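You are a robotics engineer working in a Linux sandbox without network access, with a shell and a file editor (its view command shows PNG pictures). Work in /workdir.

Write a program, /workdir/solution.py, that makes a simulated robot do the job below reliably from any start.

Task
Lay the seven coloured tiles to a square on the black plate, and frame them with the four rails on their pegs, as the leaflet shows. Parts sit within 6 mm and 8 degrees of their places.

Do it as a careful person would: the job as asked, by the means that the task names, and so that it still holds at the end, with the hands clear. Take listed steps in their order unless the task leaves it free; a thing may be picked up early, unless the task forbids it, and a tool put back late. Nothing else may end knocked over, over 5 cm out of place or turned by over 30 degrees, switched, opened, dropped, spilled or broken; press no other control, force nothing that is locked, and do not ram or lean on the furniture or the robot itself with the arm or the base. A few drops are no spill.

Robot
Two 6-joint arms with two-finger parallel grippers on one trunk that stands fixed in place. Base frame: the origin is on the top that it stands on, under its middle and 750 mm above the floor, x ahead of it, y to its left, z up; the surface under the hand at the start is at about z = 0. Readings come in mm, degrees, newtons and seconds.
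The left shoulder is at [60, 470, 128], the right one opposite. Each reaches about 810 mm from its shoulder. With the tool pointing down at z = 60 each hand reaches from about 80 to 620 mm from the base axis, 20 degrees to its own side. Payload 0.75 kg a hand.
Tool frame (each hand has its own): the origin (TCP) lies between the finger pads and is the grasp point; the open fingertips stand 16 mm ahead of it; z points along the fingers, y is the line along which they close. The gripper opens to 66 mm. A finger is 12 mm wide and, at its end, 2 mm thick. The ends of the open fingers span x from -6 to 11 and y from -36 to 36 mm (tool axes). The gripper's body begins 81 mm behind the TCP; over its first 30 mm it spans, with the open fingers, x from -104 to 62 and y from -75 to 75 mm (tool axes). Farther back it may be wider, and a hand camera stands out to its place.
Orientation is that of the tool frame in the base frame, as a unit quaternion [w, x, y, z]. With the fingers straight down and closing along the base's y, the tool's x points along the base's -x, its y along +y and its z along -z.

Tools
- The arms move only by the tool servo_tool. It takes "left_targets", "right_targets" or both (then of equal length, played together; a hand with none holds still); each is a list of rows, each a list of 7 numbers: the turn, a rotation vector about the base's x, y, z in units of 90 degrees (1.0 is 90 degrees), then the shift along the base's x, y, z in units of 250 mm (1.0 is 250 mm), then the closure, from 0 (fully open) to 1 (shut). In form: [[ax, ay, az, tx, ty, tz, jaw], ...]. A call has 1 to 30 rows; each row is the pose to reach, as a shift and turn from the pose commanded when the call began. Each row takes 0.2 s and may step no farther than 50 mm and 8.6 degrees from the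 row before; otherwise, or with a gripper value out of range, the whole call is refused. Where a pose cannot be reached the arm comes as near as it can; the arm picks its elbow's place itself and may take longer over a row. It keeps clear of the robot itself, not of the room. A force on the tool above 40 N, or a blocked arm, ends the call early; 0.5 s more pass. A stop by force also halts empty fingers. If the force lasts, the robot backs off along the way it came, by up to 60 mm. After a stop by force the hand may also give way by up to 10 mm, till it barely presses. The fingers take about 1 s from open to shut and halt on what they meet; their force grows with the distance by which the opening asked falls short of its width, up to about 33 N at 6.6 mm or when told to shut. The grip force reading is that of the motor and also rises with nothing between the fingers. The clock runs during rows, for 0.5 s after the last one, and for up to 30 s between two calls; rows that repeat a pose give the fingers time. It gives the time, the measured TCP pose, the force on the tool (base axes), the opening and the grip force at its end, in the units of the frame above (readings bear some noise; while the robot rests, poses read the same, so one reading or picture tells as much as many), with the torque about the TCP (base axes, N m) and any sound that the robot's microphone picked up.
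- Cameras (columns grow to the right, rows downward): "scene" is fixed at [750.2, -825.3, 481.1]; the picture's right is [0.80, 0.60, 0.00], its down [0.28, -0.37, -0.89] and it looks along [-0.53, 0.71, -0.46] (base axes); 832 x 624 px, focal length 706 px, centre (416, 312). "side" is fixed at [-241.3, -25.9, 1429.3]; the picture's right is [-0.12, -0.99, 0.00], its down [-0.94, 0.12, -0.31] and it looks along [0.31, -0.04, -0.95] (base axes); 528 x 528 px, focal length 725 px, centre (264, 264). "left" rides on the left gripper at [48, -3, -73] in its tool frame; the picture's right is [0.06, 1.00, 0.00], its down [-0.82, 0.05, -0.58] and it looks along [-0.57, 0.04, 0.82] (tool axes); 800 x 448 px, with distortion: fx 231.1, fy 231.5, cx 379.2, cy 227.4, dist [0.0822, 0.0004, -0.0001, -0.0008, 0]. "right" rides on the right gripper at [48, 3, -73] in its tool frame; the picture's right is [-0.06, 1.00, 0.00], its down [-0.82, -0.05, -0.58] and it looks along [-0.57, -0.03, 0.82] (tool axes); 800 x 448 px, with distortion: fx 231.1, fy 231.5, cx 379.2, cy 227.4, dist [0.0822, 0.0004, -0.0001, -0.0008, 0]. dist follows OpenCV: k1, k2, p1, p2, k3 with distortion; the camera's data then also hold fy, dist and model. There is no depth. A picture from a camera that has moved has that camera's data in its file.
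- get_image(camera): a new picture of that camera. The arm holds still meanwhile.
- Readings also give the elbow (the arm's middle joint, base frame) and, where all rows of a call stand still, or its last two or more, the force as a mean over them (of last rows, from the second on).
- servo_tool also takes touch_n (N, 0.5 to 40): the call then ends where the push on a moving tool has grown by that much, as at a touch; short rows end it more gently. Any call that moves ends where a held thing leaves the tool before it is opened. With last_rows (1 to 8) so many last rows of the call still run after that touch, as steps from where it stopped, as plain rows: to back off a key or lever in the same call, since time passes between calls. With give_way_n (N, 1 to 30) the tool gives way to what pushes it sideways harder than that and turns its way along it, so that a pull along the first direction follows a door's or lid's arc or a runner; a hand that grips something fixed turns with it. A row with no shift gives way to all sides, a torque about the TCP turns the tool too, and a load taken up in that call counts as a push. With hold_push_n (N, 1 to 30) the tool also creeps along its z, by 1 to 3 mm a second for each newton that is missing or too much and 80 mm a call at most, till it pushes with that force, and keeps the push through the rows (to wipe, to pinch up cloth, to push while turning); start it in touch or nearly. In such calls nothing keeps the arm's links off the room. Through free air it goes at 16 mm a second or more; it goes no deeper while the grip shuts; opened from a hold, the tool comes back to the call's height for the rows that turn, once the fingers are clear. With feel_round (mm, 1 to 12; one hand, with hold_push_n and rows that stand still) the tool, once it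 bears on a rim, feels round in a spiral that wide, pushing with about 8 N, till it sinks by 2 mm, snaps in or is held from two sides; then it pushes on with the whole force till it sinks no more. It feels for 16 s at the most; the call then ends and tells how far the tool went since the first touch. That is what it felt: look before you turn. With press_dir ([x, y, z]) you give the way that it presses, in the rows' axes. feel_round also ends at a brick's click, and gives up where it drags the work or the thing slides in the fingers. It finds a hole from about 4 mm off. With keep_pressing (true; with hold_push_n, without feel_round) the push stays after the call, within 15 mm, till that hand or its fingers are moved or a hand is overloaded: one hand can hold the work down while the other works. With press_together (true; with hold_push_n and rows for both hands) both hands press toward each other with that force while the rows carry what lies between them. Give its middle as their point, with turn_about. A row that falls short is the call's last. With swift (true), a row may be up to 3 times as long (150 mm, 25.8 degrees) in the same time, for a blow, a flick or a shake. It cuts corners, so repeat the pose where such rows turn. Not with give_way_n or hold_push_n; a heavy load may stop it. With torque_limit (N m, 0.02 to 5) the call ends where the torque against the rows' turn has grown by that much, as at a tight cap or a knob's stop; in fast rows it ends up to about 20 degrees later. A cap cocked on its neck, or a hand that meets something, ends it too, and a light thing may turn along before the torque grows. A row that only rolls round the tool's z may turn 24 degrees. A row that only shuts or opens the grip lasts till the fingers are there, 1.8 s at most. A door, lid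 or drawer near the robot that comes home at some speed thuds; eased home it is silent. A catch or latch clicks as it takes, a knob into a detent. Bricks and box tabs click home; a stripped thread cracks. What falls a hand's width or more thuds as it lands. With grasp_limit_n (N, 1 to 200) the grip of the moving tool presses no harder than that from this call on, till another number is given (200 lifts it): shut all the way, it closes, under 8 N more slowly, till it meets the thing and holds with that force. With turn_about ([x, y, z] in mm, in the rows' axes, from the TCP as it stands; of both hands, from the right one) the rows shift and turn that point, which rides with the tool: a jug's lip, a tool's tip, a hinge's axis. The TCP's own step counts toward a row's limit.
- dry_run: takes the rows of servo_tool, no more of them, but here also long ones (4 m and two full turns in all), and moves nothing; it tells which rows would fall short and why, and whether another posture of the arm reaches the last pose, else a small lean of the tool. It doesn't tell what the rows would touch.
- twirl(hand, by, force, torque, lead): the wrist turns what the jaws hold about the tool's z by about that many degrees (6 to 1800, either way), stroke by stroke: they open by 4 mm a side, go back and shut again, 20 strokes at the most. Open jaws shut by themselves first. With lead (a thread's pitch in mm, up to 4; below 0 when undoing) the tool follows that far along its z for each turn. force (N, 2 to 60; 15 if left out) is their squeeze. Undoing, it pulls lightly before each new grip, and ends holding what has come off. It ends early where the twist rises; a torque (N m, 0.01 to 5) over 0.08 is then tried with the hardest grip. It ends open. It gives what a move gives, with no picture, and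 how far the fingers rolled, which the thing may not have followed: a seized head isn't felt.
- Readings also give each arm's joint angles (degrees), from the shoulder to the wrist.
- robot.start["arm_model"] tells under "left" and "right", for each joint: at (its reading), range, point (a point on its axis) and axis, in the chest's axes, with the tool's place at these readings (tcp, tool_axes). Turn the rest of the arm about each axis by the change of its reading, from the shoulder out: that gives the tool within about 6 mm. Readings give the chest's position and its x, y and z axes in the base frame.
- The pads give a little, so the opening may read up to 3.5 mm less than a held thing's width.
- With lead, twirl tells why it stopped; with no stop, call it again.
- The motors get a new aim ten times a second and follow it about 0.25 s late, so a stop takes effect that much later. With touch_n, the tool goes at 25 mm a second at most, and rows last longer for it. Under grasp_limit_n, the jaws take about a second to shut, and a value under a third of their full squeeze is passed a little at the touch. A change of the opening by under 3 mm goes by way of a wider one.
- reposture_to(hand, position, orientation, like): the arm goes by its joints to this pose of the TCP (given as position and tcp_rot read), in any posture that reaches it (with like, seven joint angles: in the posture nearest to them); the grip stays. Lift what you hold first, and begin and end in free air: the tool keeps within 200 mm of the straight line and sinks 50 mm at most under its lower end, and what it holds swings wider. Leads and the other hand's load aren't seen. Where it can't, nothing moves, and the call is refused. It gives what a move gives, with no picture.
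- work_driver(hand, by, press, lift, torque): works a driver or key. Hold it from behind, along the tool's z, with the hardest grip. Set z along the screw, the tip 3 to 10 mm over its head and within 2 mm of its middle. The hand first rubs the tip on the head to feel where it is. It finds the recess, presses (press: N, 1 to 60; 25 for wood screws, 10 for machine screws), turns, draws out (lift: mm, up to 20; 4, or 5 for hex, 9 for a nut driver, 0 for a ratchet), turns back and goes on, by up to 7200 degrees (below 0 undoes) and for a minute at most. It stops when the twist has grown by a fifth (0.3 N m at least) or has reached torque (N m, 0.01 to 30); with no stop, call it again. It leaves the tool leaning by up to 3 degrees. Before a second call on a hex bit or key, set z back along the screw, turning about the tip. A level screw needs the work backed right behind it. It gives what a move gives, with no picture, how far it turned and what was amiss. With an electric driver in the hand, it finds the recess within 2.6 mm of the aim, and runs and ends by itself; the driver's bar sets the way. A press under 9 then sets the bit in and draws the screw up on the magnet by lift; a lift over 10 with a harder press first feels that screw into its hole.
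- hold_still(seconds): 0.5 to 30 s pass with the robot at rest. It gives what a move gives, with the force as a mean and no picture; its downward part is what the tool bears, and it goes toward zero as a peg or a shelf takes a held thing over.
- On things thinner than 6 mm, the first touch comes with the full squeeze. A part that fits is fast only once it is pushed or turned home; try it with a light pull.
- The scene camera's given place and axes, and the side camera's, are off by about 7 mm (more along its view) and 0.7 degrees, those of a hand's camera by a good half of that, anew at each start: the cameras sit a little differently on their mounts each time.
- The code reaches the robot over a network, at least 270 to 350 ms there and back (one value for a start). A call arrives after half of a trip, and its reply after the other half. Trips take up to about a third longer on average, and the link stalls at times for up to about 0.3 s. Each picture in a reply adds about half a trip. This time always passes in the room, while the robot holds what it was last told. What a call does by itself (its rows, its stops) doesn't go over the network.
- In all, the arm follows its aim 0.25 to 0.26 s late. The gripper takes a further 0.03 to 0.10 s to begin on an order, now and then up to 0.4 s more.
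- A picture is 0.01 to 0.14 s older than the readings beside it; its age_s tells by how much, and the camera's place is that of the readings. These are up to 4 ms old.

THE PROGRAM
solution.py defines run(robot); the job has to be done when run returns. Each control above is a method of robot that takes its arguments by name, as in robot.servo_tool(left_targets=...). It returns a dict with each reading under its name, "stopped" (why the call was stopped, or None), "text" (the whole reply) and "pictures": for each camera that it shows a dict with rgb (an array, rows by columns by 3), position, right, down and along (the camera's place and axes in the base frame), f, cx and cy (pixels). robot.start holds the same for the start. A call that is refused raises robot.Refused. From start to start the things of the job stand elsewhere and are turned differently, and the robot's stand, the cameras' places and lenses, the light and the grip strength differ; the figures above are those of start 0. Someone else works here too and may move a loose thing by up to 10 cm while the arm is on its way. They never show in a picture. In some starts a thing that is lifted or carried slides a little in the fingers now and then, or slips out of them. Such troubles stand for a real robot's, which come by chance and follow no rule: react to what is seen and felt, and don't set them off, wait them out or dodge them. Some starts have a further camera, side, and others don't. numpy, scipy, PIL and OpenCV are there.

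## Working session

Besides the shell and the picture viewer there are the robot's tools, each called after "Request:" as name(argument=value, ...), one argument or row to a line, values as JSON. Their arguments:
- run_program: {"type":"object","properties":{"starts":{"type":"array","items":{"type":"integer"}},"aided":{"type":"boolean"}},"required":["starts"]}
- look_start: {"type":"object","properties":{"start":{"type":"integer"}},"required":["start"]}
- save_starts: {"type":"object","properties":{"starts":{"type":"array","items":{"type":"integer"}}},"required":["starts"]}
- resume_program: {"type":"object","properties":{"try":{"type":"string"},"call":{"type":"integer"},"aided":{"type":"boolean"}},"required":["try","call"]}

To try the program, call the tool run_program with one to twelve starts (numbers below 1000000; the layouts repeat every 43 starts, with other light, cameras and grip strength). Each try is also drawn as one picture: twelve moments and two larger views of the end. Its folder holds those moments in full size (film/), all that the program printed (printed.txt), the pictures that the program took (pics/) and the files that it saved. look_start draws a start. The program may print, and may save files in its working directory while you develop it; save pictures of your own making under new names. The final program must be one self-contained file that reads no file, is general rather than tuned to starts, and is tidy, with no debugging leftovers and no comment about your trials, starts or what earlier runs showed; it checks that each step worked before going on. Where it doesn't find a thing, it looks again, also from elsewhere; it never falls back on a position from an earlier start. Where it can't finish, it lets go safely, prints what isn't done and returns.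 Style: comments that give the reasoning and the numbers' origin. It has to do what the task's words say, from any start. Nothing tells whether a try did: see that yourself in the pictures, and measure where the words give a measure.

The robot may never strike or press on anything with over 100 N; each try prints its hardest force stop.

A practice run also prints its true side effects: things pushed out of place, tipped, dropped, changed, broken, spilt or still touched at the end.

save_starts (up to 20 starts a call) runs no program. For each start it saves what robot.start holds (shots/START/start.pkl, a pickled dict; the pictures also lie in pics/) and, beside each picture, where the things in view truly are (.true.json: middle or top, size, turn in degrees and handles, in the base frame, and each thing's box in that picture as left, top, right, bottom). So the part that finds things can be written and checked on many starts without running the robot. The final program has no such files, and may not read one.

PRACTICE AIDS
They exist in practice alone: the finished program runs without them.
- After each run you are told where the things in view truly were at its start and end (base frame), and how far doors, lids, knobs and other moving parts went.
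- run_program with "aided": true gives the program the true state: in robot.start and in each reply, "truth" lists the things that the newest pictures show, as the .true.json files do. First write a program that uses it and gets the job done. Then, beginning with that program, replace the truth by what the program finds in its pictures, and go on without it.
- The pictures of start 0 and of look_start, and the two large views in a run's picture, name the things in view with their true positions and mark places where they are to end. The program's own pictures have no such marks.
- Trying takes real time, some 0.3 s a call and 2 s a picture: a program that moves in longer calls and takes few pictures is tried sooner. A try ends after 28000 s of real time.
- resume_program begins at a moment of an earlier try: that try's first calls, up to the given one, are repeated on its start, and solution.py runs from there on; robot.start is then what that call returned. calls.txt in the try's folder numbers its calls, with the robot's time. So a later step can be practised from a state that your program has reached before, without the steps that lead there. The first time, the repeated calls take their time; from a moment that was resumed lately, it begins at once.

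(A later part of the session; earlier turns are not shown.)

```bash
cd /workdir && sed -n 1400,1890p solution.py
```

```text
FORK, RAKE_PLAY = 20.0, 3.0     # for raking: an opening that no tile passes, and how far behind it the fingers land


class Hands:
    """Looking, picking, setting down and sliding, with one arm at a time."""

    def __init__(self, robot):
        self.arms = [Arm(robot, "left"), Arm(robot, "right")]
        self.scene = Scene()
        self.planner = Planner(self.scene)
        self.active = None              # the arm that is out over the table
        self.held = None                # the part in its fingers ...
        self.grasp = None               # ... how it was taken ...
        self.grip = None                # ... and that part's pose in the hand frame
        self.plate_seen = True          # whether the last picture of the plate showed it in its place

    def park(self):
        arm, self.active = self.active, None
        if arm:
            self.move(arm, hand_pose((270, 440 * arm.side, 210), -45 * DEG * arm.side))

    def travel(self, arm, T):
        if arm is not self.active:
            self.park()
            self.active = arm
        self.move(arm, T)

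    def move(self, arm, T):
        load = apply(self.grip, self.held.corners) if self.held else np.zeros((0, 3))
        start, end = (raised(X, max(0, TRAVEL_HEIGHT - X[2, 3])) for X in (arm.hand, T))
        way = self.planner.route(arm, start, end, load)
        stopped = arm.go(*([start] if start[2, 3] > arm.hand[2, 3] + 15 else []), *way, step=40)
        self.feel(arm)
        if norm(arm.hand[:3, 3] - end[:3, 3]) > 12 and not stopped:
            stopped = arm.go(end)
        if stopped or norm(arm.hand[:3, 3] - end[:3, 3]) > 25:
            raise Trouble(f"the {arm.name} hand did not get where it should: {stopped}")

    def allowed(self, arm, T):
        """Near its trunk or the arm's own foot, the robot has the last word on a pose."""
        if norm(T[:2, 3]) > 175 and norm(T[:2, 3] - arm.shoulder[:2]) > 230:
            return True
        if arm is not self.active:
            self.park()
        start = hand_pose(arm.shoulder * (1, 1, 0) + (250, -200 * arm.side, 90), -40 * DEG * arm.side)
        # Near its own body the robot only edges on, row by row: so the last stretch has many rows.
        way = [start] + arm.line(start, raised(T, 60), 150)[::-3][::-1] + [raised(T, h) for h in (45, 30, 20, 12, 10)]
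        return arm.would_reach(way, [moved(T, d) for d in ((2, 2, 10), (-2, -2, 6), (2, -2, 2), (-2, 2, -1))])

    def overlook(self, point, height):
        """Pictures of a place from one side after another, the handiest first."""
        ways = []
        for arm, yaw, back in product([self.active] if self.held else self.arms,
                                      np.arange(0, 360, 30) * DEG, (15, 60, 105, 150)):
            T = hand_pose(point * (1, 1, 0) + rot_z(yaw) @ (-back, 0, height), yaw)
            ways.append((self.planner.cost(arm, raised(T, -20)) + back / 40 + 2 * (arm is not self.active)
                         + 4 * ramp(norm(T[:2, 3] - arm.shoulder[:2]), 290, 220)
                         + 4 * ramp(norm(T[:2, 3]), 200, 150), arm, yaw, T))
        taken = []
        for cost, arm, yaw, T in sorted(ways, key=lambda way: way[0]):
            if cost < 9 and all(abs(wrap(yaw - other)) > 80 * DEG for other in taken):
                taken.append(yaw)
                self.travel(arm, T)
                yield self.look(arm)

    def look(self, arm):
        """A picture, from which the held part, the plate and the tiles on it are measured anew."""
        shot, scene = arm.look(), self.scene
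        self.feel(arm)
        if self.held:
            # The part may have slid in the fingers: a second, wider search shows that.
            part, prior = self.held, shot.hand @ self.grasp.aligned(self.grip)
            fits = [fit_part([shot], part, prior, self.grasp.doubt(slide, swing), reaches, lifted=True)
                    for slide, swing, reaches in ((1.5, 0.7, (6, 4, 2, 2)), (6, 10, (20, 14, 8, 4, 2, 2)))]
            T, support, _ = fits[1] if fits[1][1] > fits[0][1] + 0.1 else fits[0]
            if support > 0.4:
                self.grip = inv(shot.hand) @ T
            part.T = shot.hand @ self.grip
        if norm(shot.hand[:2, 3] - scene.anchor[:2, 3]) < 130:
            self.plate_seen = scene.refit_plate(shot)
            for part in scene.tiles.values():
                if part.laid:
                    self.follow_up(shot, part)
        return shot

    def feel(self, arm):
        """Check that the held part is still between the fingers."""
        if self.held and arm.gap < self.grasp.width - 6:
            part, self.held, self.grasp = self.held, None, None
            part.lose(arm.hand[:3, 3])
            raise Trouble(f"{part} slipped out of the fingers")

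    def follow_up(self, shot, part):
        """Update a tile that lies on the plate; what the picture does not show stays as it was."""
        T = self.place_of(part)
        guess = self.scene.plate.T @ flat(*T[:2, 3], yaw_of(T), PLATE_TOP)
        fit, support, _ = fit_part([shot], part, guess, spread(1.5, 0.4, 0.3, 1.5), (6, 3, 2), self.scene.parts)
        if support > 0.6 and tilt_of(T) < 2.5 * DEG and self.scene.in_frame(part, fit) < 1.5:
            part.T = fit

    def place_of(self, part):
        return inv(self.scene.plate.T) @ part.T

    def offset(self, part):
        """The part's distance from its place: away, to the left, up (mm) and turned (degrees)."""
        T = self.place_of(part)
        return np.r_[T[:3, 3] - part.home[:3, 3], wrap(yaw_of(T) - yaw_of(part.home), 2 * np.pi / part.folds) / DEG]

    def hover(self, arm, T):
        """Bring the hand over a pose on the plate, and look; someone may have moved the plate meanwhile."""
        scene = self.scene
        place = inv(scene.plate.T) @ T
        self.travel(arm, raised(T, 45))
        self.look(arm)
        if not self.plate_seen:
            self.find_plate()
            self.travel(arm, raised(scene.plate.T @ place, 45))
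            self.look(arm)

    def find_plate(self):
        """Look at the plate from higher up. If it has been moved, that was by 100 mm at the most."""
        scene, shots = self.scene, []
        for shot in self.overlook(scene.anchor[:3, 3], 170):
            if self.plate_seen:
                return
            shots.append(shot)
            guess = spot_plate(shots, [part for part in scene.parts if part.laid], scene.board)
            T, _, good, wanted = catch_plate(shot, guess, spread(8, 0.6, 0.15, 3), (14, 8, 5, 3, 2))
            if good > max(40, 0.6 * wanted) and norm(T[:2, 3] - scene.anchor[:2, 3]) < 120:
                scene.anchor = flat(*T[:2, 3], yaw_of(T))
                scene.set_plate(T)
                return
        raise Trouble("the plate is not to be made out")

    def rehearse(self, arm, T, height, slant=np.zeros(3)):
        """Practise the descent in the air above T until the arm ends where it is asked to."""
        for trust in (0.9, 0.6, 0.5):
            miss = arm.land(raised(T, height), trust, slant)
            if norm(miss) < (1.2 if trust > 0.8 else 1.8):
                break

    def descend(self, arm, T, beside, above):
        """Land on T within these tolerances; the fingers may end on something, which shows as height.

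        If they keep ending a little high, that is the table: far out, heights are up to 3 mm off.
        """
        for attempt in range(4):
            self.rehearse(arm, T, 16)
            miss = arm.land(T, 0.0)
            if norm(miss[:2]) < beside + 0.2 * attempt and miss[2] < above + 0.6 * attempt:
                return
        raise Trouble(f"the {arm.name} hand does not come down where it should")

    def room_for(self, part, grasp, but=()):
        """How much room the open fingers have beside other things and above the table."""
        T = part.T @ grasp.approach
        tips = apply(T, at_height(box(-TIP_HALF, TIP_HALF, -grasp.opening / 2, grasp.opening / 2), 0))
        return min(finger_room(T, (grasp.width, grasp.opening), self.scene.low_things(part, *but)),
                   3 * tips[:, 2].min() + 3)

    def pick(self, arm, part, grasp):
        def reconsider(slack):
            """A closer look may show the part shifted, or a rail on another of its sides."""
            if self.planner.cost(arm, part.T @ grasp.approach, 3 + slack) == np.inf \
                    or self.room_for(part, grasp) < min(room - 1, 0.5) - slack:
                raise Trouble(f"seen from close by, {part} needs another grasp")

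        self.grasp = grasp
        room = self.room_for(part, grasp)
        arm.aim_gap(OPEN)
        self.travel(arm, raised(part.T @ grasp.approach, 55))
        shots = [self.look(arm)]
        self.confirm(part, shots)
        self.review(shots[0], part.middle, 60, but=part)
        reconsider(0)
        arm.aim_gap(grasp.opening)
        arm.land(raised(part.T @ grasp.approach, 22), 1.0)
        self.confirm(part, shots[:int(tilt_of(part.T) > 2 * DEG)] + [self.look(arm)])
        reconsider(2.5)
        play, lower = (grasp.opening - grasp.width) / 2, 1.5 * min(part.missed, 2)
        place = part.T
        part.lose()         # fingers that miss it may push it about
        self.descend(arm, raised(place @ grasp.approach, -lower), np.clip(play - 0.4, 1.3, 2.5), 1.8 + lower)
        grip = inv(arm.hand @ inv(grasp.approach) @ grasp.hand) @ place
        arm.relax()
        arm.set_gap(0)
        if not -3.8 < arm.gap - grasp.width < 2:        # the pads give by up to 3.5 mm
            part.missed += 1
            arm.set_gap(grasp.opening)
            raise Trouble(f"the fingers did not close on {part}")
        self.held, self.grip, part.T, part.missed = part, grasp.aligned(grip), place, 0
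        arm.rise(45)
        self.look(arm)

    def review(self, shot, point, radius, but=None):
        """Measure the loose parts round a point again, as far as this picture shows them well."""
        for part in self.scene.loose():
            if part is not but and part is not self.held and outside(point, part.footprint) < radius:
                self.scene.measure(part, [shot], part.T, (9, 6, 4, 2, 2), least=0.85 if part.is_rail else 0.7)

    def confirm(self, part, shots):
        """Measure a part from close by, just before it is taken."""
        before = part.T
        if self.scene.measure(part, shots, before, (14, 8, 4, 2, 2)):
            return
        # A lamp's glare may wash out most of its outline; that will do if the rest lies where it did.
        if self.scene.measure(part, shots, before, (6, 4, 2, 2), least=0.3) \
                and abs(apply(part.T, part.corners) - apply(before, part.corners)).max() < 3.5:
            return
        if self.grasp:      # unless it has been moved, it is better come at from another side
            for grasp in part.grasps:
                grasp.cost += 1.5 * (grasp.hand[:3, 0] @ self.grasp.hand[:3, 0] > 0.5)
        part.lose()
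        self.grasp = None
        raise Trouble(f"{part} is no longer where it was")

    def release(self, arm, play):
        """Open by so much on each side, and go up with the fingers still that close."""
        arm.relax()
        arm.set_gap(min(OPEN, arm.gap + 1.3 + 2 * play))
        part, self.held, self.grasp = self.held, None, None
        part.T = arm.hand @ self.grip
        arm.rise(45)
        arm.aim_gap(OPEN)

    def holding(self, T):
        """The hand's pose that has the held part at T, as it now sits in the fingers."""
        hand = T @ inv(self.grip)
        if self.planner.cost(self.active, hand, 3) == np.inf:
            raise Trouble(f"{self.held} has slid too far in the fingers")
        return hand

    def set_down(self, arm, T):
        """Leave the held part at a free place."""
        part = self.held
        self.travel(arm, raised(self.holding(T), 45))
        self.look(arm)
        hand = self.holding(T)
        arm.land(raised(hand, 16), 1.0)
        arm.land(raised(hand, 0.5), 0.0)
        self.feel(arm)
        self.release(arm, 5)
        part.T = part.resting(part.T, self.scene.floor_at(T[:2, 3]), 0)

    def rake(self, arm, part, fork, gap, shift):
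        """Set the fingertips down behind the part, at fork from its centre, and draw it along by the shift."""
        self.travel(arm, raised(moved(fork, part.middle * (1, 1, 0)), 55))
        self.confirm(part, [self.look(arm)])
        arm.aim_gap(gap)
        start = moved(fork, part.middle * (1, 1, 0))
        self.descend(arm, start, 2.5, 3.5)
        # Aimed a little low, the tips brush the table rather than ride over the part.
        arm.go(raised(moved(start, shift + RAKE_PLAY * unit(shift)), -1), step=6, trust=0.5)
        arm.rise(45)
        arm.aim_gap(OPEN)
        part.lose(part.middle + shift)      # it turns on the way

    def knock_over(self, T):
        """Brush along x of T over a tile that stands there on edge; the lowest of them is 32 mm high."""
        scene, ways = self.scene, []
        for arm, heading, yaw in product(self.arms, (0, np.pi), np.arange(0, 360, 90) * DEG):
            start, end = (T @ flat(0, 0, heading) @ hand_pose((x, 0, 19), yaw) for x in (-24, 20))
            room = min(finger_room(X, (0, 0), scene.low_things()) for X in (start, end))
            free = min(outside(end[:3, 3], part.footprint) for part in scene.parts if part.T is not None)
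            strange = scene.strange(np.vstack([apply(X, at_height(ring(8, 4), 0)) for X in (start, end)]))
            ways.append((max(self.planner.cost(arm, X) for X in (start, end)) + 20 * ramp(room, 4, 0)
                         + 20 * strange + 2 * ramp(free, 20, 0), arm, start, end))
        for _, arm, start, end in cheapest(ways)[:1]:
            arm.aim_gap(0)
            self.travel(arm, raised(start, 45))
            arm.land(start, 1.0)
            arm.go(end, step=8)
            arm.rise(45)
            arm.aim_gap(OPEN)

    def push(self, arm, tip, stroke):
        """Set the shut fingers down and open them, so that one of them pushes a tile along.

        The jaws move far more exactly than the arm does. stroke(hand) gives the opening that brings
        the finger to its goal from where the hand has really come to rest; poses are in the plate frame.
        """
        plate = self.scene.plate
        arm.aim_gap(0)
        self.hover(arm, plate.T @ tip)
        arm.land(raised(plate.T @ tip, 20), 1.0)
        self.descend(arm, plate.T @ tip, 2.0, 1.3)
        arm.relax()
        hand = inv(plate.T) @ arm.hand
        arm.set_gap(stroke(hand))
        arm.set_gap(0)
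        arm.rise(45)
        arm.aim_gap(OPEN)


# ------------------------------------------------------- looking and finding

def view_pose(target, yaw, pitch, roll, distance):
    """A hand pose that has the target in the clear part of the picture, above the fingers."""
    T = hand_pose((0, 0, 0), yaw, pitch, roll)
    return moved(T, target - apply(T, (45.0, 0, -94) + distance * np.array([-0.17, 0, 0.985])))


class Eyes(Hands):
    """Getting to know the table at the start, finding parts again, and checking those that are laid."""

    def get_to_know(self):
        """Look over the table with both hands, and calibrate them on their fingers and the plate."""
        scene, shots = self.scene, []
        for arm in self.arms:
            self.active = arm
            self.park()
        for arm in self.arms:
            own = self.sweep(arm)
            self.travel(arm, hand_pose((200, 260 * arm.side, 160), -90 * DEG * arm.side, -20 * DEG))
            arm.set_gap(16)
            arm.mount = find_mount(own + [arm.look()], arm.mount)
            arm.tint = np.median([shot.table / shot.table[1] for shot in own], axis=0) * TABLE_COLOUR[1] / TABLE_COLOUR
            arm.aim_gap(OPEN)
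            shots += own
        for shot in shots:
            shot.update()
        plate = spot_plate([shot for shot in shots if abs(shot.hand[1, 3]) < 300])
        views = []
        for arm in self.arms[::-1]:
            plate = self.calibrate_arm(arm, plate, views)
        shots += [shot for shot, _, _ in views]
        for shot in shots:
            shot.update()
        scene.anchor = plate
        scene.set_plate(plate)
        scene.find_leaflet(shots)
        scene.survey(shots)
        for arm in self.arms[::-1]:
            self.touch_plate(arm)

    def touch_plate(self, arm):
        """The pictures leave the fingers' length open by a millimetre or two: a touch on the plate tells it."""
        scene = self.scene
        spots = [scene.plate.T @ hand_pose((x, y, PLATE_TOP), yaw * DEG)
                 for x, y, yaw in product((-70, -30, 10), (-75, -30, 10, 50), range(0, 360, 45))]
        spots = [T for T in spots if finger_room(T, (0, 0), scene.low_things(scene.plate, scene.board)) > 10]
        # From there the camera should look across the plate, as it will at work.
        middle = scene.plate.middle
        spot = min(spots, key=lambda T: self.planner.cost(arm, T) + norm(apply(T, (-30, 0, 0)) - middle) / 30)
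        place = inv(scene.plate.T) @ spot
        arm.aim_gap(0)
        self.hover(arm, spot)
        spot = scene.plate.T @ place
        for height in (20, 6):
            arm.land(raised(spot, height), 0.9)
        arm.go(raised(spot, -3.5), step=1.5, trust=0.0)         # presses with about 10 N
        length = arm.hand[2, 3] - spot[2, 3]
        arm.rise(45)
        arm.aim_gap(OPEN)
        if -2 < length < 3.5:
            arm.lengthen(length)

    def sweep(self, arm):
        """Pictures of this arm's half of the table, from well above all that stands on it."""
        shots = []
        arm.aim_gap(OPEN)
        for y, pitch in ((480, 0), (360, 0), (240, 0), (120, 0), (100, 24)):
            self.travel(arm, hand_pose((290, y * arm.side, 205 - 1.2 * pitch), -90 * DEG * arm.side, pitch * DEG))
            shots.append(arm.look())
        return shots

    def calibrate_arm(self, arm, plate, views):
        """Add this arm's views of the plate, from many sides, and refit its errors after each."""
        toward = unit((plate[:3, 3] - arm.shoulder) * (1, 1, 0))
        before, misses = len(views), np.zeros(1)
        for yaw, pitch, roll, distance in ((0, 15, 0, 290), (55, 10, 20, 260), (100, -10, 25, 230), (25, 10, 0, 190),
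                                           (-55, 10, -20, 260), (-100, -10, -25, 230)):
            T = view_pose(plate[:3, 3], arm.bearing(plate[:3, 3]) + yaw * DEG, pitch * DEG, roll * DEG, distance)
            places = (moved(T, -k * toward) for k in range(0, 200, 5))
            # The leaflet, not yet measured, stands behind the plate: the hand stays short of the plate's middle.
            T = next((T for T in places if self.planner.cost(arm, raised(T, -20)) < 7
                      and T[0, 3] < plate[0, 3] + 10), None)
            if T is None:
                continue
            self.travel(arm, T)
            shot = arm.look()
            rough = len(views) < before + 2
            guess, reaches = (spot_plate([shot]), (24, 14, 8, 5, 3, 2)) if rough else (plate, (10, 6, 3, 2))
            seen, information, good, _ = catch_plate(shot, guess, spread(15, 15, 5, 5), reaches)
            if good > 50:
                views.append((shot, inv(shot.camera) @ seen, information))
                plate, misses = calibrate(self.arms, views, plate)
        while misses.max() > 4 and len(views) > before:         # sound views miss by about 1
            del views[misses.argmax()]
            plate, misses = calibrate(self.arms, views, plate) if views else (plate, np.zeros(1))
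        if len(views) < before + 4:
            raise Trouble(f"the {arm.name} camera's views of the plate do not agree")
        return plate

    def look_round(self, point, height, sides=2):
        """Look for the missing parts round a point. Returns the pictures."""
        scene, shots = self.scene, self.examine(point, height, sides)
        if not shots:
            return shots
        if not self.plate_seen:
            self.find_plate()
        grid = Grid(point[0] - 200, point[0] + 200, point[1] - 200, point[1] + 200, 2.5)
        layers = {z: scene.views(shots, grid, z) for z in range(5, 42, 6)}
        for part in scene.missing() * 2:        # twice, since a part that lies on another helps to explain it
            if part.T is None:
                scene.spot(part, layers, grid)
                part.laid = part.T is not None and self.in_place(part)
        scene.chart(scene.views(shots, scene.grid, 4), 4)
        return shots

    def search_all_over(self):
        """Look over the whole table from above, and then spot by spot from close by."""
        scene, missing = self.scene, self.scene.missing()
        scene.survey([shot for arm in self.arms for shot in self.sweep(arm)])
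        for part in missing:
            part.laid = part.T is not None and self.in_place(part)
            if part.T is None and part.hint is not None:
                self.look_round(part.hint, 85)
        for y, x in product(range(-390, 391, 130), (110, 240, 370, 500)):
            if scene.missing():
                self.look_round(np.array([x, y, 0.0]), 110)

    def examine(self, point, height, sides=2):
        """Close pictures of a place from several sides; the loose parts there are measured anew."""
        shots = list(islice(self.overlook(point, height), sides))
        for shot in shots:
            self.review(shot, point, 120)
        return shots

    def lies_flat(self, part):
        return abs(self.offset(part)[2]) < 2.3 and tilt_of(self.place_of(part)) < 2.5 * DEG

    def in_place(self, part):
        """Whether a rail sits on its pegs, or a tile can be slid home; its edge may still ride on a neighbour."""
        if part.is_rail:
            part.home = min(RAIL_HOMES, key=lambda home: norm(home[:2, 3] - self.place_of(part)[:2, 3]))
        x, y, z, yaw = self.offset(part)
        if part.is_rail:        # so near its place, it can only lie flat with the pegs in its holes
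            return bool(np.hypot(x, y) < 6 and abs(yaw) < 5 and self.lies_flat(part))
        askew = 15 + 10 * min(part.missed, 2)       # one that the fingers do not get round has to be pushed straight
        return bool(np.hypot(x, y) < 26 and abs(yaw) < askew and abs(z) < 4
                    and tilt_of(part.T) < 12 * DEG and not part.flipped)

    def inspect(self):
        """Measure the laid parts from two sides or more, which also shows if one rides on another."""
        scene, shots, cameras = self.scene, [], []
        # The later parts come first: if one rides on an earlier one, it hides that one's edge.
        unsure = laid = [part for part in scene.parts[::-1]
                         if part.laid and all(other.laid for other in scene.lying_on(part))]
        if not laid:
            return
        for shot in self.overlook(scene.anchor[:3, 3], 105):
            if not self.plate_seen:
                before = scene.anchor
                self.find_plate()
                if norm(scene.anchor[:2, 3] - before[:2, 3]) > 5:
                    return self.inspect()
                continue
            # Pictures from different postures agree best if each is referred to the plate that it shows.
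            shots.append(shot)
            cameras.append(inv(scene.plate.T) @ shot.camera)
            scene.set_plate(scene.anchor)
            for view, camera in zip(shots, cameras):
                view.camera = scene.anchor @ camera
            if len(shots) > 1:
                unsure = [part for part in unsure if not scene.measure(part, shots, part.T, (9, 6, 4, 2, 2), 0.6)]
                if not unsure:
                    break
        for part in laid:
            part.laid = self.in_place(part)
            if part in unsure and not scene.measure(part, shots, part.T, (3, 2, 2), 0.35):      # rails hide edges
                part.lose()
            elif part.laid and part.is_rail:        # the pegs place it better than a picture can
                part.T = scene.plate.T @ part.home
        if not all(part.laid for part in laid):
            raise Trouble(" and ".join(str(part) for part in laid if not part.laid) + " left the proper place")


# ------------------------------------------------------------ fetching parts

def tightness(room):
    """The cost of leaving the fingers only so much room; they land within a millimetre or so."""
    return 24 * ramp(room, 2.5, -3.5) ** 2


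class Fetcher(Eyes):
    """Getting a part into a hand that can lay it, by way of a free place if need be."""

    def ways_to_take(self, part, but=()):
        """(cost, arm, grasp) for taking the part where it lies, if the things in but were gone."""
```

```bash
cd /workdir && sed -n 1890,2125p solution.py
```

```text
        """(cost, arm, grasp) for taking the part where it lies, if the things in but were gone."""
        ways = []
        for grasp in part.grasps:
            costs = cheapest((self.planner.cost(arm, part.T @ grasp.approach), arm) for arm in self.arms)
            if costs:
                fingers = at_height(box(-12, 10, -1, 1) * (1, grasp.opening / 2 + 10), 0)
                risk = 20 * self.scene.strange(apply(part.T @ grasp.approach, fingers))
                risk += tightness(self.room_for(part, grasp, but))
                ways += [(cost + grasp.cost + risk, arm, grasp) for cost, arm in costs]
        return cheapest(ways)

    def direct_ways(self, part, ways, goal):
        """(cost, arm, grasp, end) for those ways that also reach the goal; goal and end are in the plate frame."""
        return cheapest((cost + self.laying_cost(arm, grasp, self.scene.plate.T @ end), arm, grasp, end)
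                        for cost, arm, grasp in ways if grasp.clumsiness < np.inf for end in part.alike(goal))

    def laying_cost(self, arm, grasp, T):
        return grasp.clumsiness + self.planner.cost(arm, T @ grasp.hand)

    def takers(self, part, goal):
        """(cost, arm, grasp) of the ways that suit each arm best for laying the part, wherever it comes from."""
        return [way for arm in self.arms
                for way in cheapest((grasp.cost + self.laying_cost(arm, grasp, self.scene.plate.T @ end), arm, grasp)
                                    for grasp in part.grasps if grasp.cost + grasp.clumsiness < 6
                                    for end in part.alike(goal))[:4]]

    def effort(self, part, but=()):
        return min((way[0] for way in self.ways_to_take(part, but)), default=np.inf)

    def in_the_way(self, part):
        """A loose part that has to go first: it lies on this one, on the plate, or where the fingers must go."""
        scene = self.scene
        loose = [other for other in scene.loose() if other is not part]
        for other in loose:
            if other in scene.lying_on(part):
                return self.in_the_way(other) or other
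        effort = self.effort(part)
        for other in loose:
            if not scene.lying_on(other):
                if other.middle[2] > PLATE_TOP and gap_between(other.footprint, scene.plate.footprint) < -12:
                    return other
                if effort > 4 and gap_between(other.footprint, part.footprint) < 20 \
                        and self.effort(other) + 2 < effort > self.effort(part, [other]) + 4:
                    return other
        return None

    def find_all(self):
        """Find the missing parts: near where they were, also on edge or under another part, else anywhere."""
        scene = self.scene
        for part in scene.missing():
            for point, height in ((part.last, 130), (None, 85)):
                point = part.hint if point is None else point
                if part.T is None and point is not None:
                    self.look_round(point, height)
        for part in scene.missing():
            if part.T is None and part.last is not None:
                shots = self.look_round(part.last, 110, 4)
                on_edge = scene.spot_on_edge(part, shots) if part.T is None and not part.is_rail else None
                covering = [other for other in scene.loose() if outside(part.last, other.footprint) < 12]
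                if on_edge is not None:
                    self.knock_over(on_edge)
                    self.look_round(on_edge[:3, 3], 110)
                elif part.T is None and covering:
                    self.relocate(max(covering, key=lambda other: other.middle[2]), 9)
                    self.look_round(part.last, 110)
        if scene.missing():
            self.search_all_over()
        if scene.missing():
            raise Trouble(f"{scene.missing()[0]} is nowhere to be seen")

    def clear_laid(self):
        """Take away what has fallen onto the laid parts or close beside them."""
        scene = self.scene
        for _ in range(8):
            near = [part for part in scene.loose() if part.middle[2] > PLATE_TOP
                    and any(other.laid and gap_between(part.footprint, other.footprint) < 15 for other in scene.parts)]
            if not near:
                break
            self.relocate(max(near, key=lambda part: part.middle[2] - self.effort(part) / 5), 9)
            self.inspect()

    def fetch(self, part, goal):
        """Take the part so that it can be laid at the goal. Returns the arm, and which like pose suits it."""
        if tilt_of(part.T) > 2 * DEG or self.effort(part) > 4 or self.scene.lying_on(part):
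            self.examine(part.middle, 85)
        for detours in range(7):
            limit = 7 + 2 * detours         # a grasp that costs more is only the last choice
            other = self.in_the_way(part)
            if other:
                self.relocate(other, limit)
                continue
            if part.flipped:
                self.turn_over(part)
                continue
            ways = [way for way in self.ways_to_take(part) if way[0] < limit]
            detour = min([way[0] for way in self.takers(part, goal)] + [20]) + 4 + 3 * detours
            for cost, arm, grasp, end in self.direct_ways(part, ways, goal)[:12]:
                if cost < ways[0][0] + detour and self.allowed(arm, part.T @ grasp.approach) \
                        and self.allowed(arm, self.scene.plate.T @ end @ grasp.hand):
                    self.pick(arm, part, grasp)
                    return arm, end
            self.relocate(part, limit)
        raise Trouble(f"no hand can bring {part} to its place")

    def relocate(self, part, limit):
        """Move the part to a free place, from which one of the hands can bring it home."""
        cost, arm, grasp = next((way for way in self.ways_to_take(part)[:40]
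                                 if self.allowed(way[1], part.T @ way[2].approach)), (np.inf, None, None))
        if cost > limit and self.draw_out(part, cost + 2):
            return
        if arm is None:
            raise Trouble(f"no hand can take {part}")
        T = self.free_place(arm, part, grasp.hand)
        self.pick(arm, part, grasp)
        self.set_down(arm, T)

    def rakes(self, part, heading):
        """(cost, fork, gap) for setting the fingertips down behind the part; fork counts from under its middle."""
        forward, left, _ = rot_z(heading).T
        last = min(apply(part.T, at_height(part.outline, 0)) - part.middle, key=forward.dot)
        # Parted fingers steady the part. Shut ones fit into a narrow gap, but have to meet a side or a corner squarely.
        square = min(part.normals @ part.T[:3, :3].T @ forward) < -np.cos(20 * DEG) or abs(last @ left) < 1
        kinds = [(FORK, 0), (FORK, 180)] + [(0.0, 90), (0.0, 270)] * int(square)
        for (gap, turned), pitch in product(kinds, (0, 12, -12, 25, -25, 38, -38)):
            height = max(apply(part.T, part.corners)[:, 2].min(), 0) + 0.8 + TIP_HALF * abs(np.sin(pitch * DEG))
            over = hand_pose((0, 0, height), heading + turned * DEG, pitch * DEG)
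            shifts = -np.outer(np.arange(200), forward)
            room = finger_room(moved(over, part.middle * (1, 1, 0)), (gap, gap), [part], shifts[:, :2])
            yield abs(pitch) / 25 + 2 * (gap == 0), moved(over, shifts[np.argmax(room > RAKE_PLAY)]), gap

    def prospect(self, part, T):
        """How hard the part would be to take if it lay within some 5 mm of T; failing all, how near a foot it is."""
        best = 20 + 10 * ramp(min(norm(T[:2, 3] - arm.shoulder[:2]) for arm in self.arms), 200, 120)
        others = self.scene.low_things(part)
        for grasp, arm in product(sorted(part.grasps, key=lambda grasp: grasp.cost), self.arms):
            hand = T @ grasp.hand
            if grasp.cost < min(best, 0.1 + tilt_of(hand) / (8 * DEG)):       # the plain ones at each slant will do
                cost = grasp.cost + self.planner.cost(arm, hand, -5)
                if cost < best:
                    cost += tightness(finger_room(hand, (grasp.width, grasp.opening), others) - 2)
                best = cost if cost < best and self.allowed(arm, hand) else best
        return best

    def draw_out(self, part, limit):
        """Rake a part that the fingers cannot get round toward where they can, if that costs less than the limit."""
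        cost, others, centre = self.planner.cost, self.scene.low_things(part), part.middle * (1, 1, 0)
        inward, ways = part.middle - apply(part.T, at_height(part.outline, 0)), []
        for heading in np.r_[np.arange(0, 360, 15) * DEG, np.arctan2(inward[:, 1], inward[:, 0])]:
            rakes = list(self.rakes(part, heading))
            for length in (12, 22, 32, 45, 70, 100):
                shift = length * rot_z(heading)[:, 0]
                if not self.scene.can_slide(part, shift):
                    continue
                ends, steps = (centre, centre + shift), np.outer(np.linspace(0, 1, 9), shift[:2])
                # Before shut fingers a part soon swings aside, so those strokes are short.
                clear = cheapest((bother + max(cost(arm, moved(fork, place)) for place in ends), arm, fork, gap)
                                 for (bother, fork, gap), arm in product(rakes, self.arms) if (gap or length < 50)
                                 and finger_room(moved(fork, centre), (gap, gap), others, steps).min() > 2)
                if clear and clear[0][0] < limit:
                    then = self.prospect(part, moved(part.T, shift)) + abs(length - 35) / 70
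                    ways += [(effort + then, arm, fork, gap, shift) for effort, arm, fork, gap in clear[:4]]
        for effort, arm, fork, gap, shift in cheapest(ways)[:40]:
            if effort < limit and self.allowed(arm, moved(fork, centre)):
                self.rake(arm, part, fork, gap, shift)
                self.find_all()
                return True
        return False

    def turn_over(self, part):
        """Take a tile that lies on its face at a slant of 25 degrees, swing it up by 100, and let it topple."""
        scene = self.scene
        arm, grasp = next(((arm, grasp) for cost, arm, grasp in self.ways_to_take(part) if cost < 8
                           and grasp.hand[2, 0] > 0.4 and self.allowed(arm, part.T @ grasp.approach)), (None, None))
        if arm is None:
            return self.relocate(part, 9)
        room = scene.room(scene.low_things(part)).clip(0, 100)      # it may bounce by 50 mm
        places = cheapest((abs(norm(T[:2, 3] - arm.shoulder[:2]) - 400) / 5 - room[scene.grid.index(T[:3, 3])], T)
                          for yaw in np.arange(0, 360, 30) * DEG for T in scene.free_places(part, yaw)[::3])
        for _, T in places:
            # The tile is 96 mm long and falls toward the hand, whose body stays 30 mm above what is known to be low.
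            above, drop = (T @ hand_pose((0, 40, z), np.pi / 2, pitch * DEG) for z, pitch in ((130, 0), (65, 75)))
            way, body = arm.line(above, drop, 15), apply(drop, HAND_HULL)
            if self.planner.cost(arm, above) < 2 and scene.strange(body[body[:, 2] < 100]) < 0.03 \
                    and all(arm.reaches(X) and self.planner.clearance(arm, X) > 30 for X in way) \
                    and arm.would_reach([above], way[1::2]):
                self.pick(arm, part, grasp)
                self.travel(arm, above)
                arm.go(drop, step=15)
                arm.set_gap(OPEN)
                self.held = self.grasp = None
                part.lose(T[:3, 3])
                arm.go(above, step=15)
                return self.find_all()
        raise Trouble(f"there is no room to turn {part} over")

    def free_place(self, arm, part, hand):
        """Where this arm best leaves the part; hand is the hand's pose in the part's frame."""
        cost, home = self.planner.cost, self.scene.plate.T @ part.home
        takers = self.takers(part, part.home)

        def stretch(arm, T):
            return 4 * ramp(abs(norm(T[:2, 3] - arm.shoulder[:2]) - 380), 90, 220)

        def remoteness(T):
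            return 4 * ramp(norm(T[:2, 3]), 170, 100) + norm(T[:2, 3] - home[:2, 3]) / 200

        def onward(T):
            return min([20] + [last + cost(taker, T @ grasp.hand) for last, taker, grasp in takers])

        places = [T for yaw in np.arange(0, 360, 30) * DEG for T in self.scene.free_places(part, yaw)]
        places.sort(key=lambda T: remoteness(T) + stretch(arm, T)
                    + min((last + stretch(taker, T) for last, taker, _ in takers), default=0))
        # A rail that was taken on its side is leaned past its tipping point (34 degrees), and then falls flat.
        rolls = (50 * DEG, -50 * DEG) if tilt_of(hand) > 60 * DEG else (0,)
        rated = cheapest((remoteness(T) + onward(T) + cost(arm, rest @ hand), rest) for T in places[:400]
                         for rest in (part.resting(T, T[2, 3], roll) for roll in rolls))
        for _, T in rated[:20]:
            if self.allowed(arm, T @ hand):
                return T
        raise Trouble(f"there is no free place for {part}")


# ------------------------------------------------------------------- the job

SNUG = (1.0, -1.0)      # pushed into the first two rails' corner, the square lies that far (away, left) off centre
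# Until the last tile is in, each waits this far from its place, so that the next one
# finds a gap of 2 mm or more on every side. The pegs leave 5.4 mm for that.
WAITING = {"pink": (1.0, 3.2), "blue": SNUG, "yellow": (-0.4, 2.6), "orange": (-1.8, -0.2),
           "red": (-4.0, 0.2), "purple": (-3.6, 3.6), "green": (-1.2, 1.2)}
LETTING_GO = 1.5        # each finger's way on release; for less, the jaws would first open wider
FAULTS = (Trouble, ValueError, cv2.error)       # a fit to a useless picture may fail in the last two ways


class Job(Fetcher):

    def hand_for(self, T):
```

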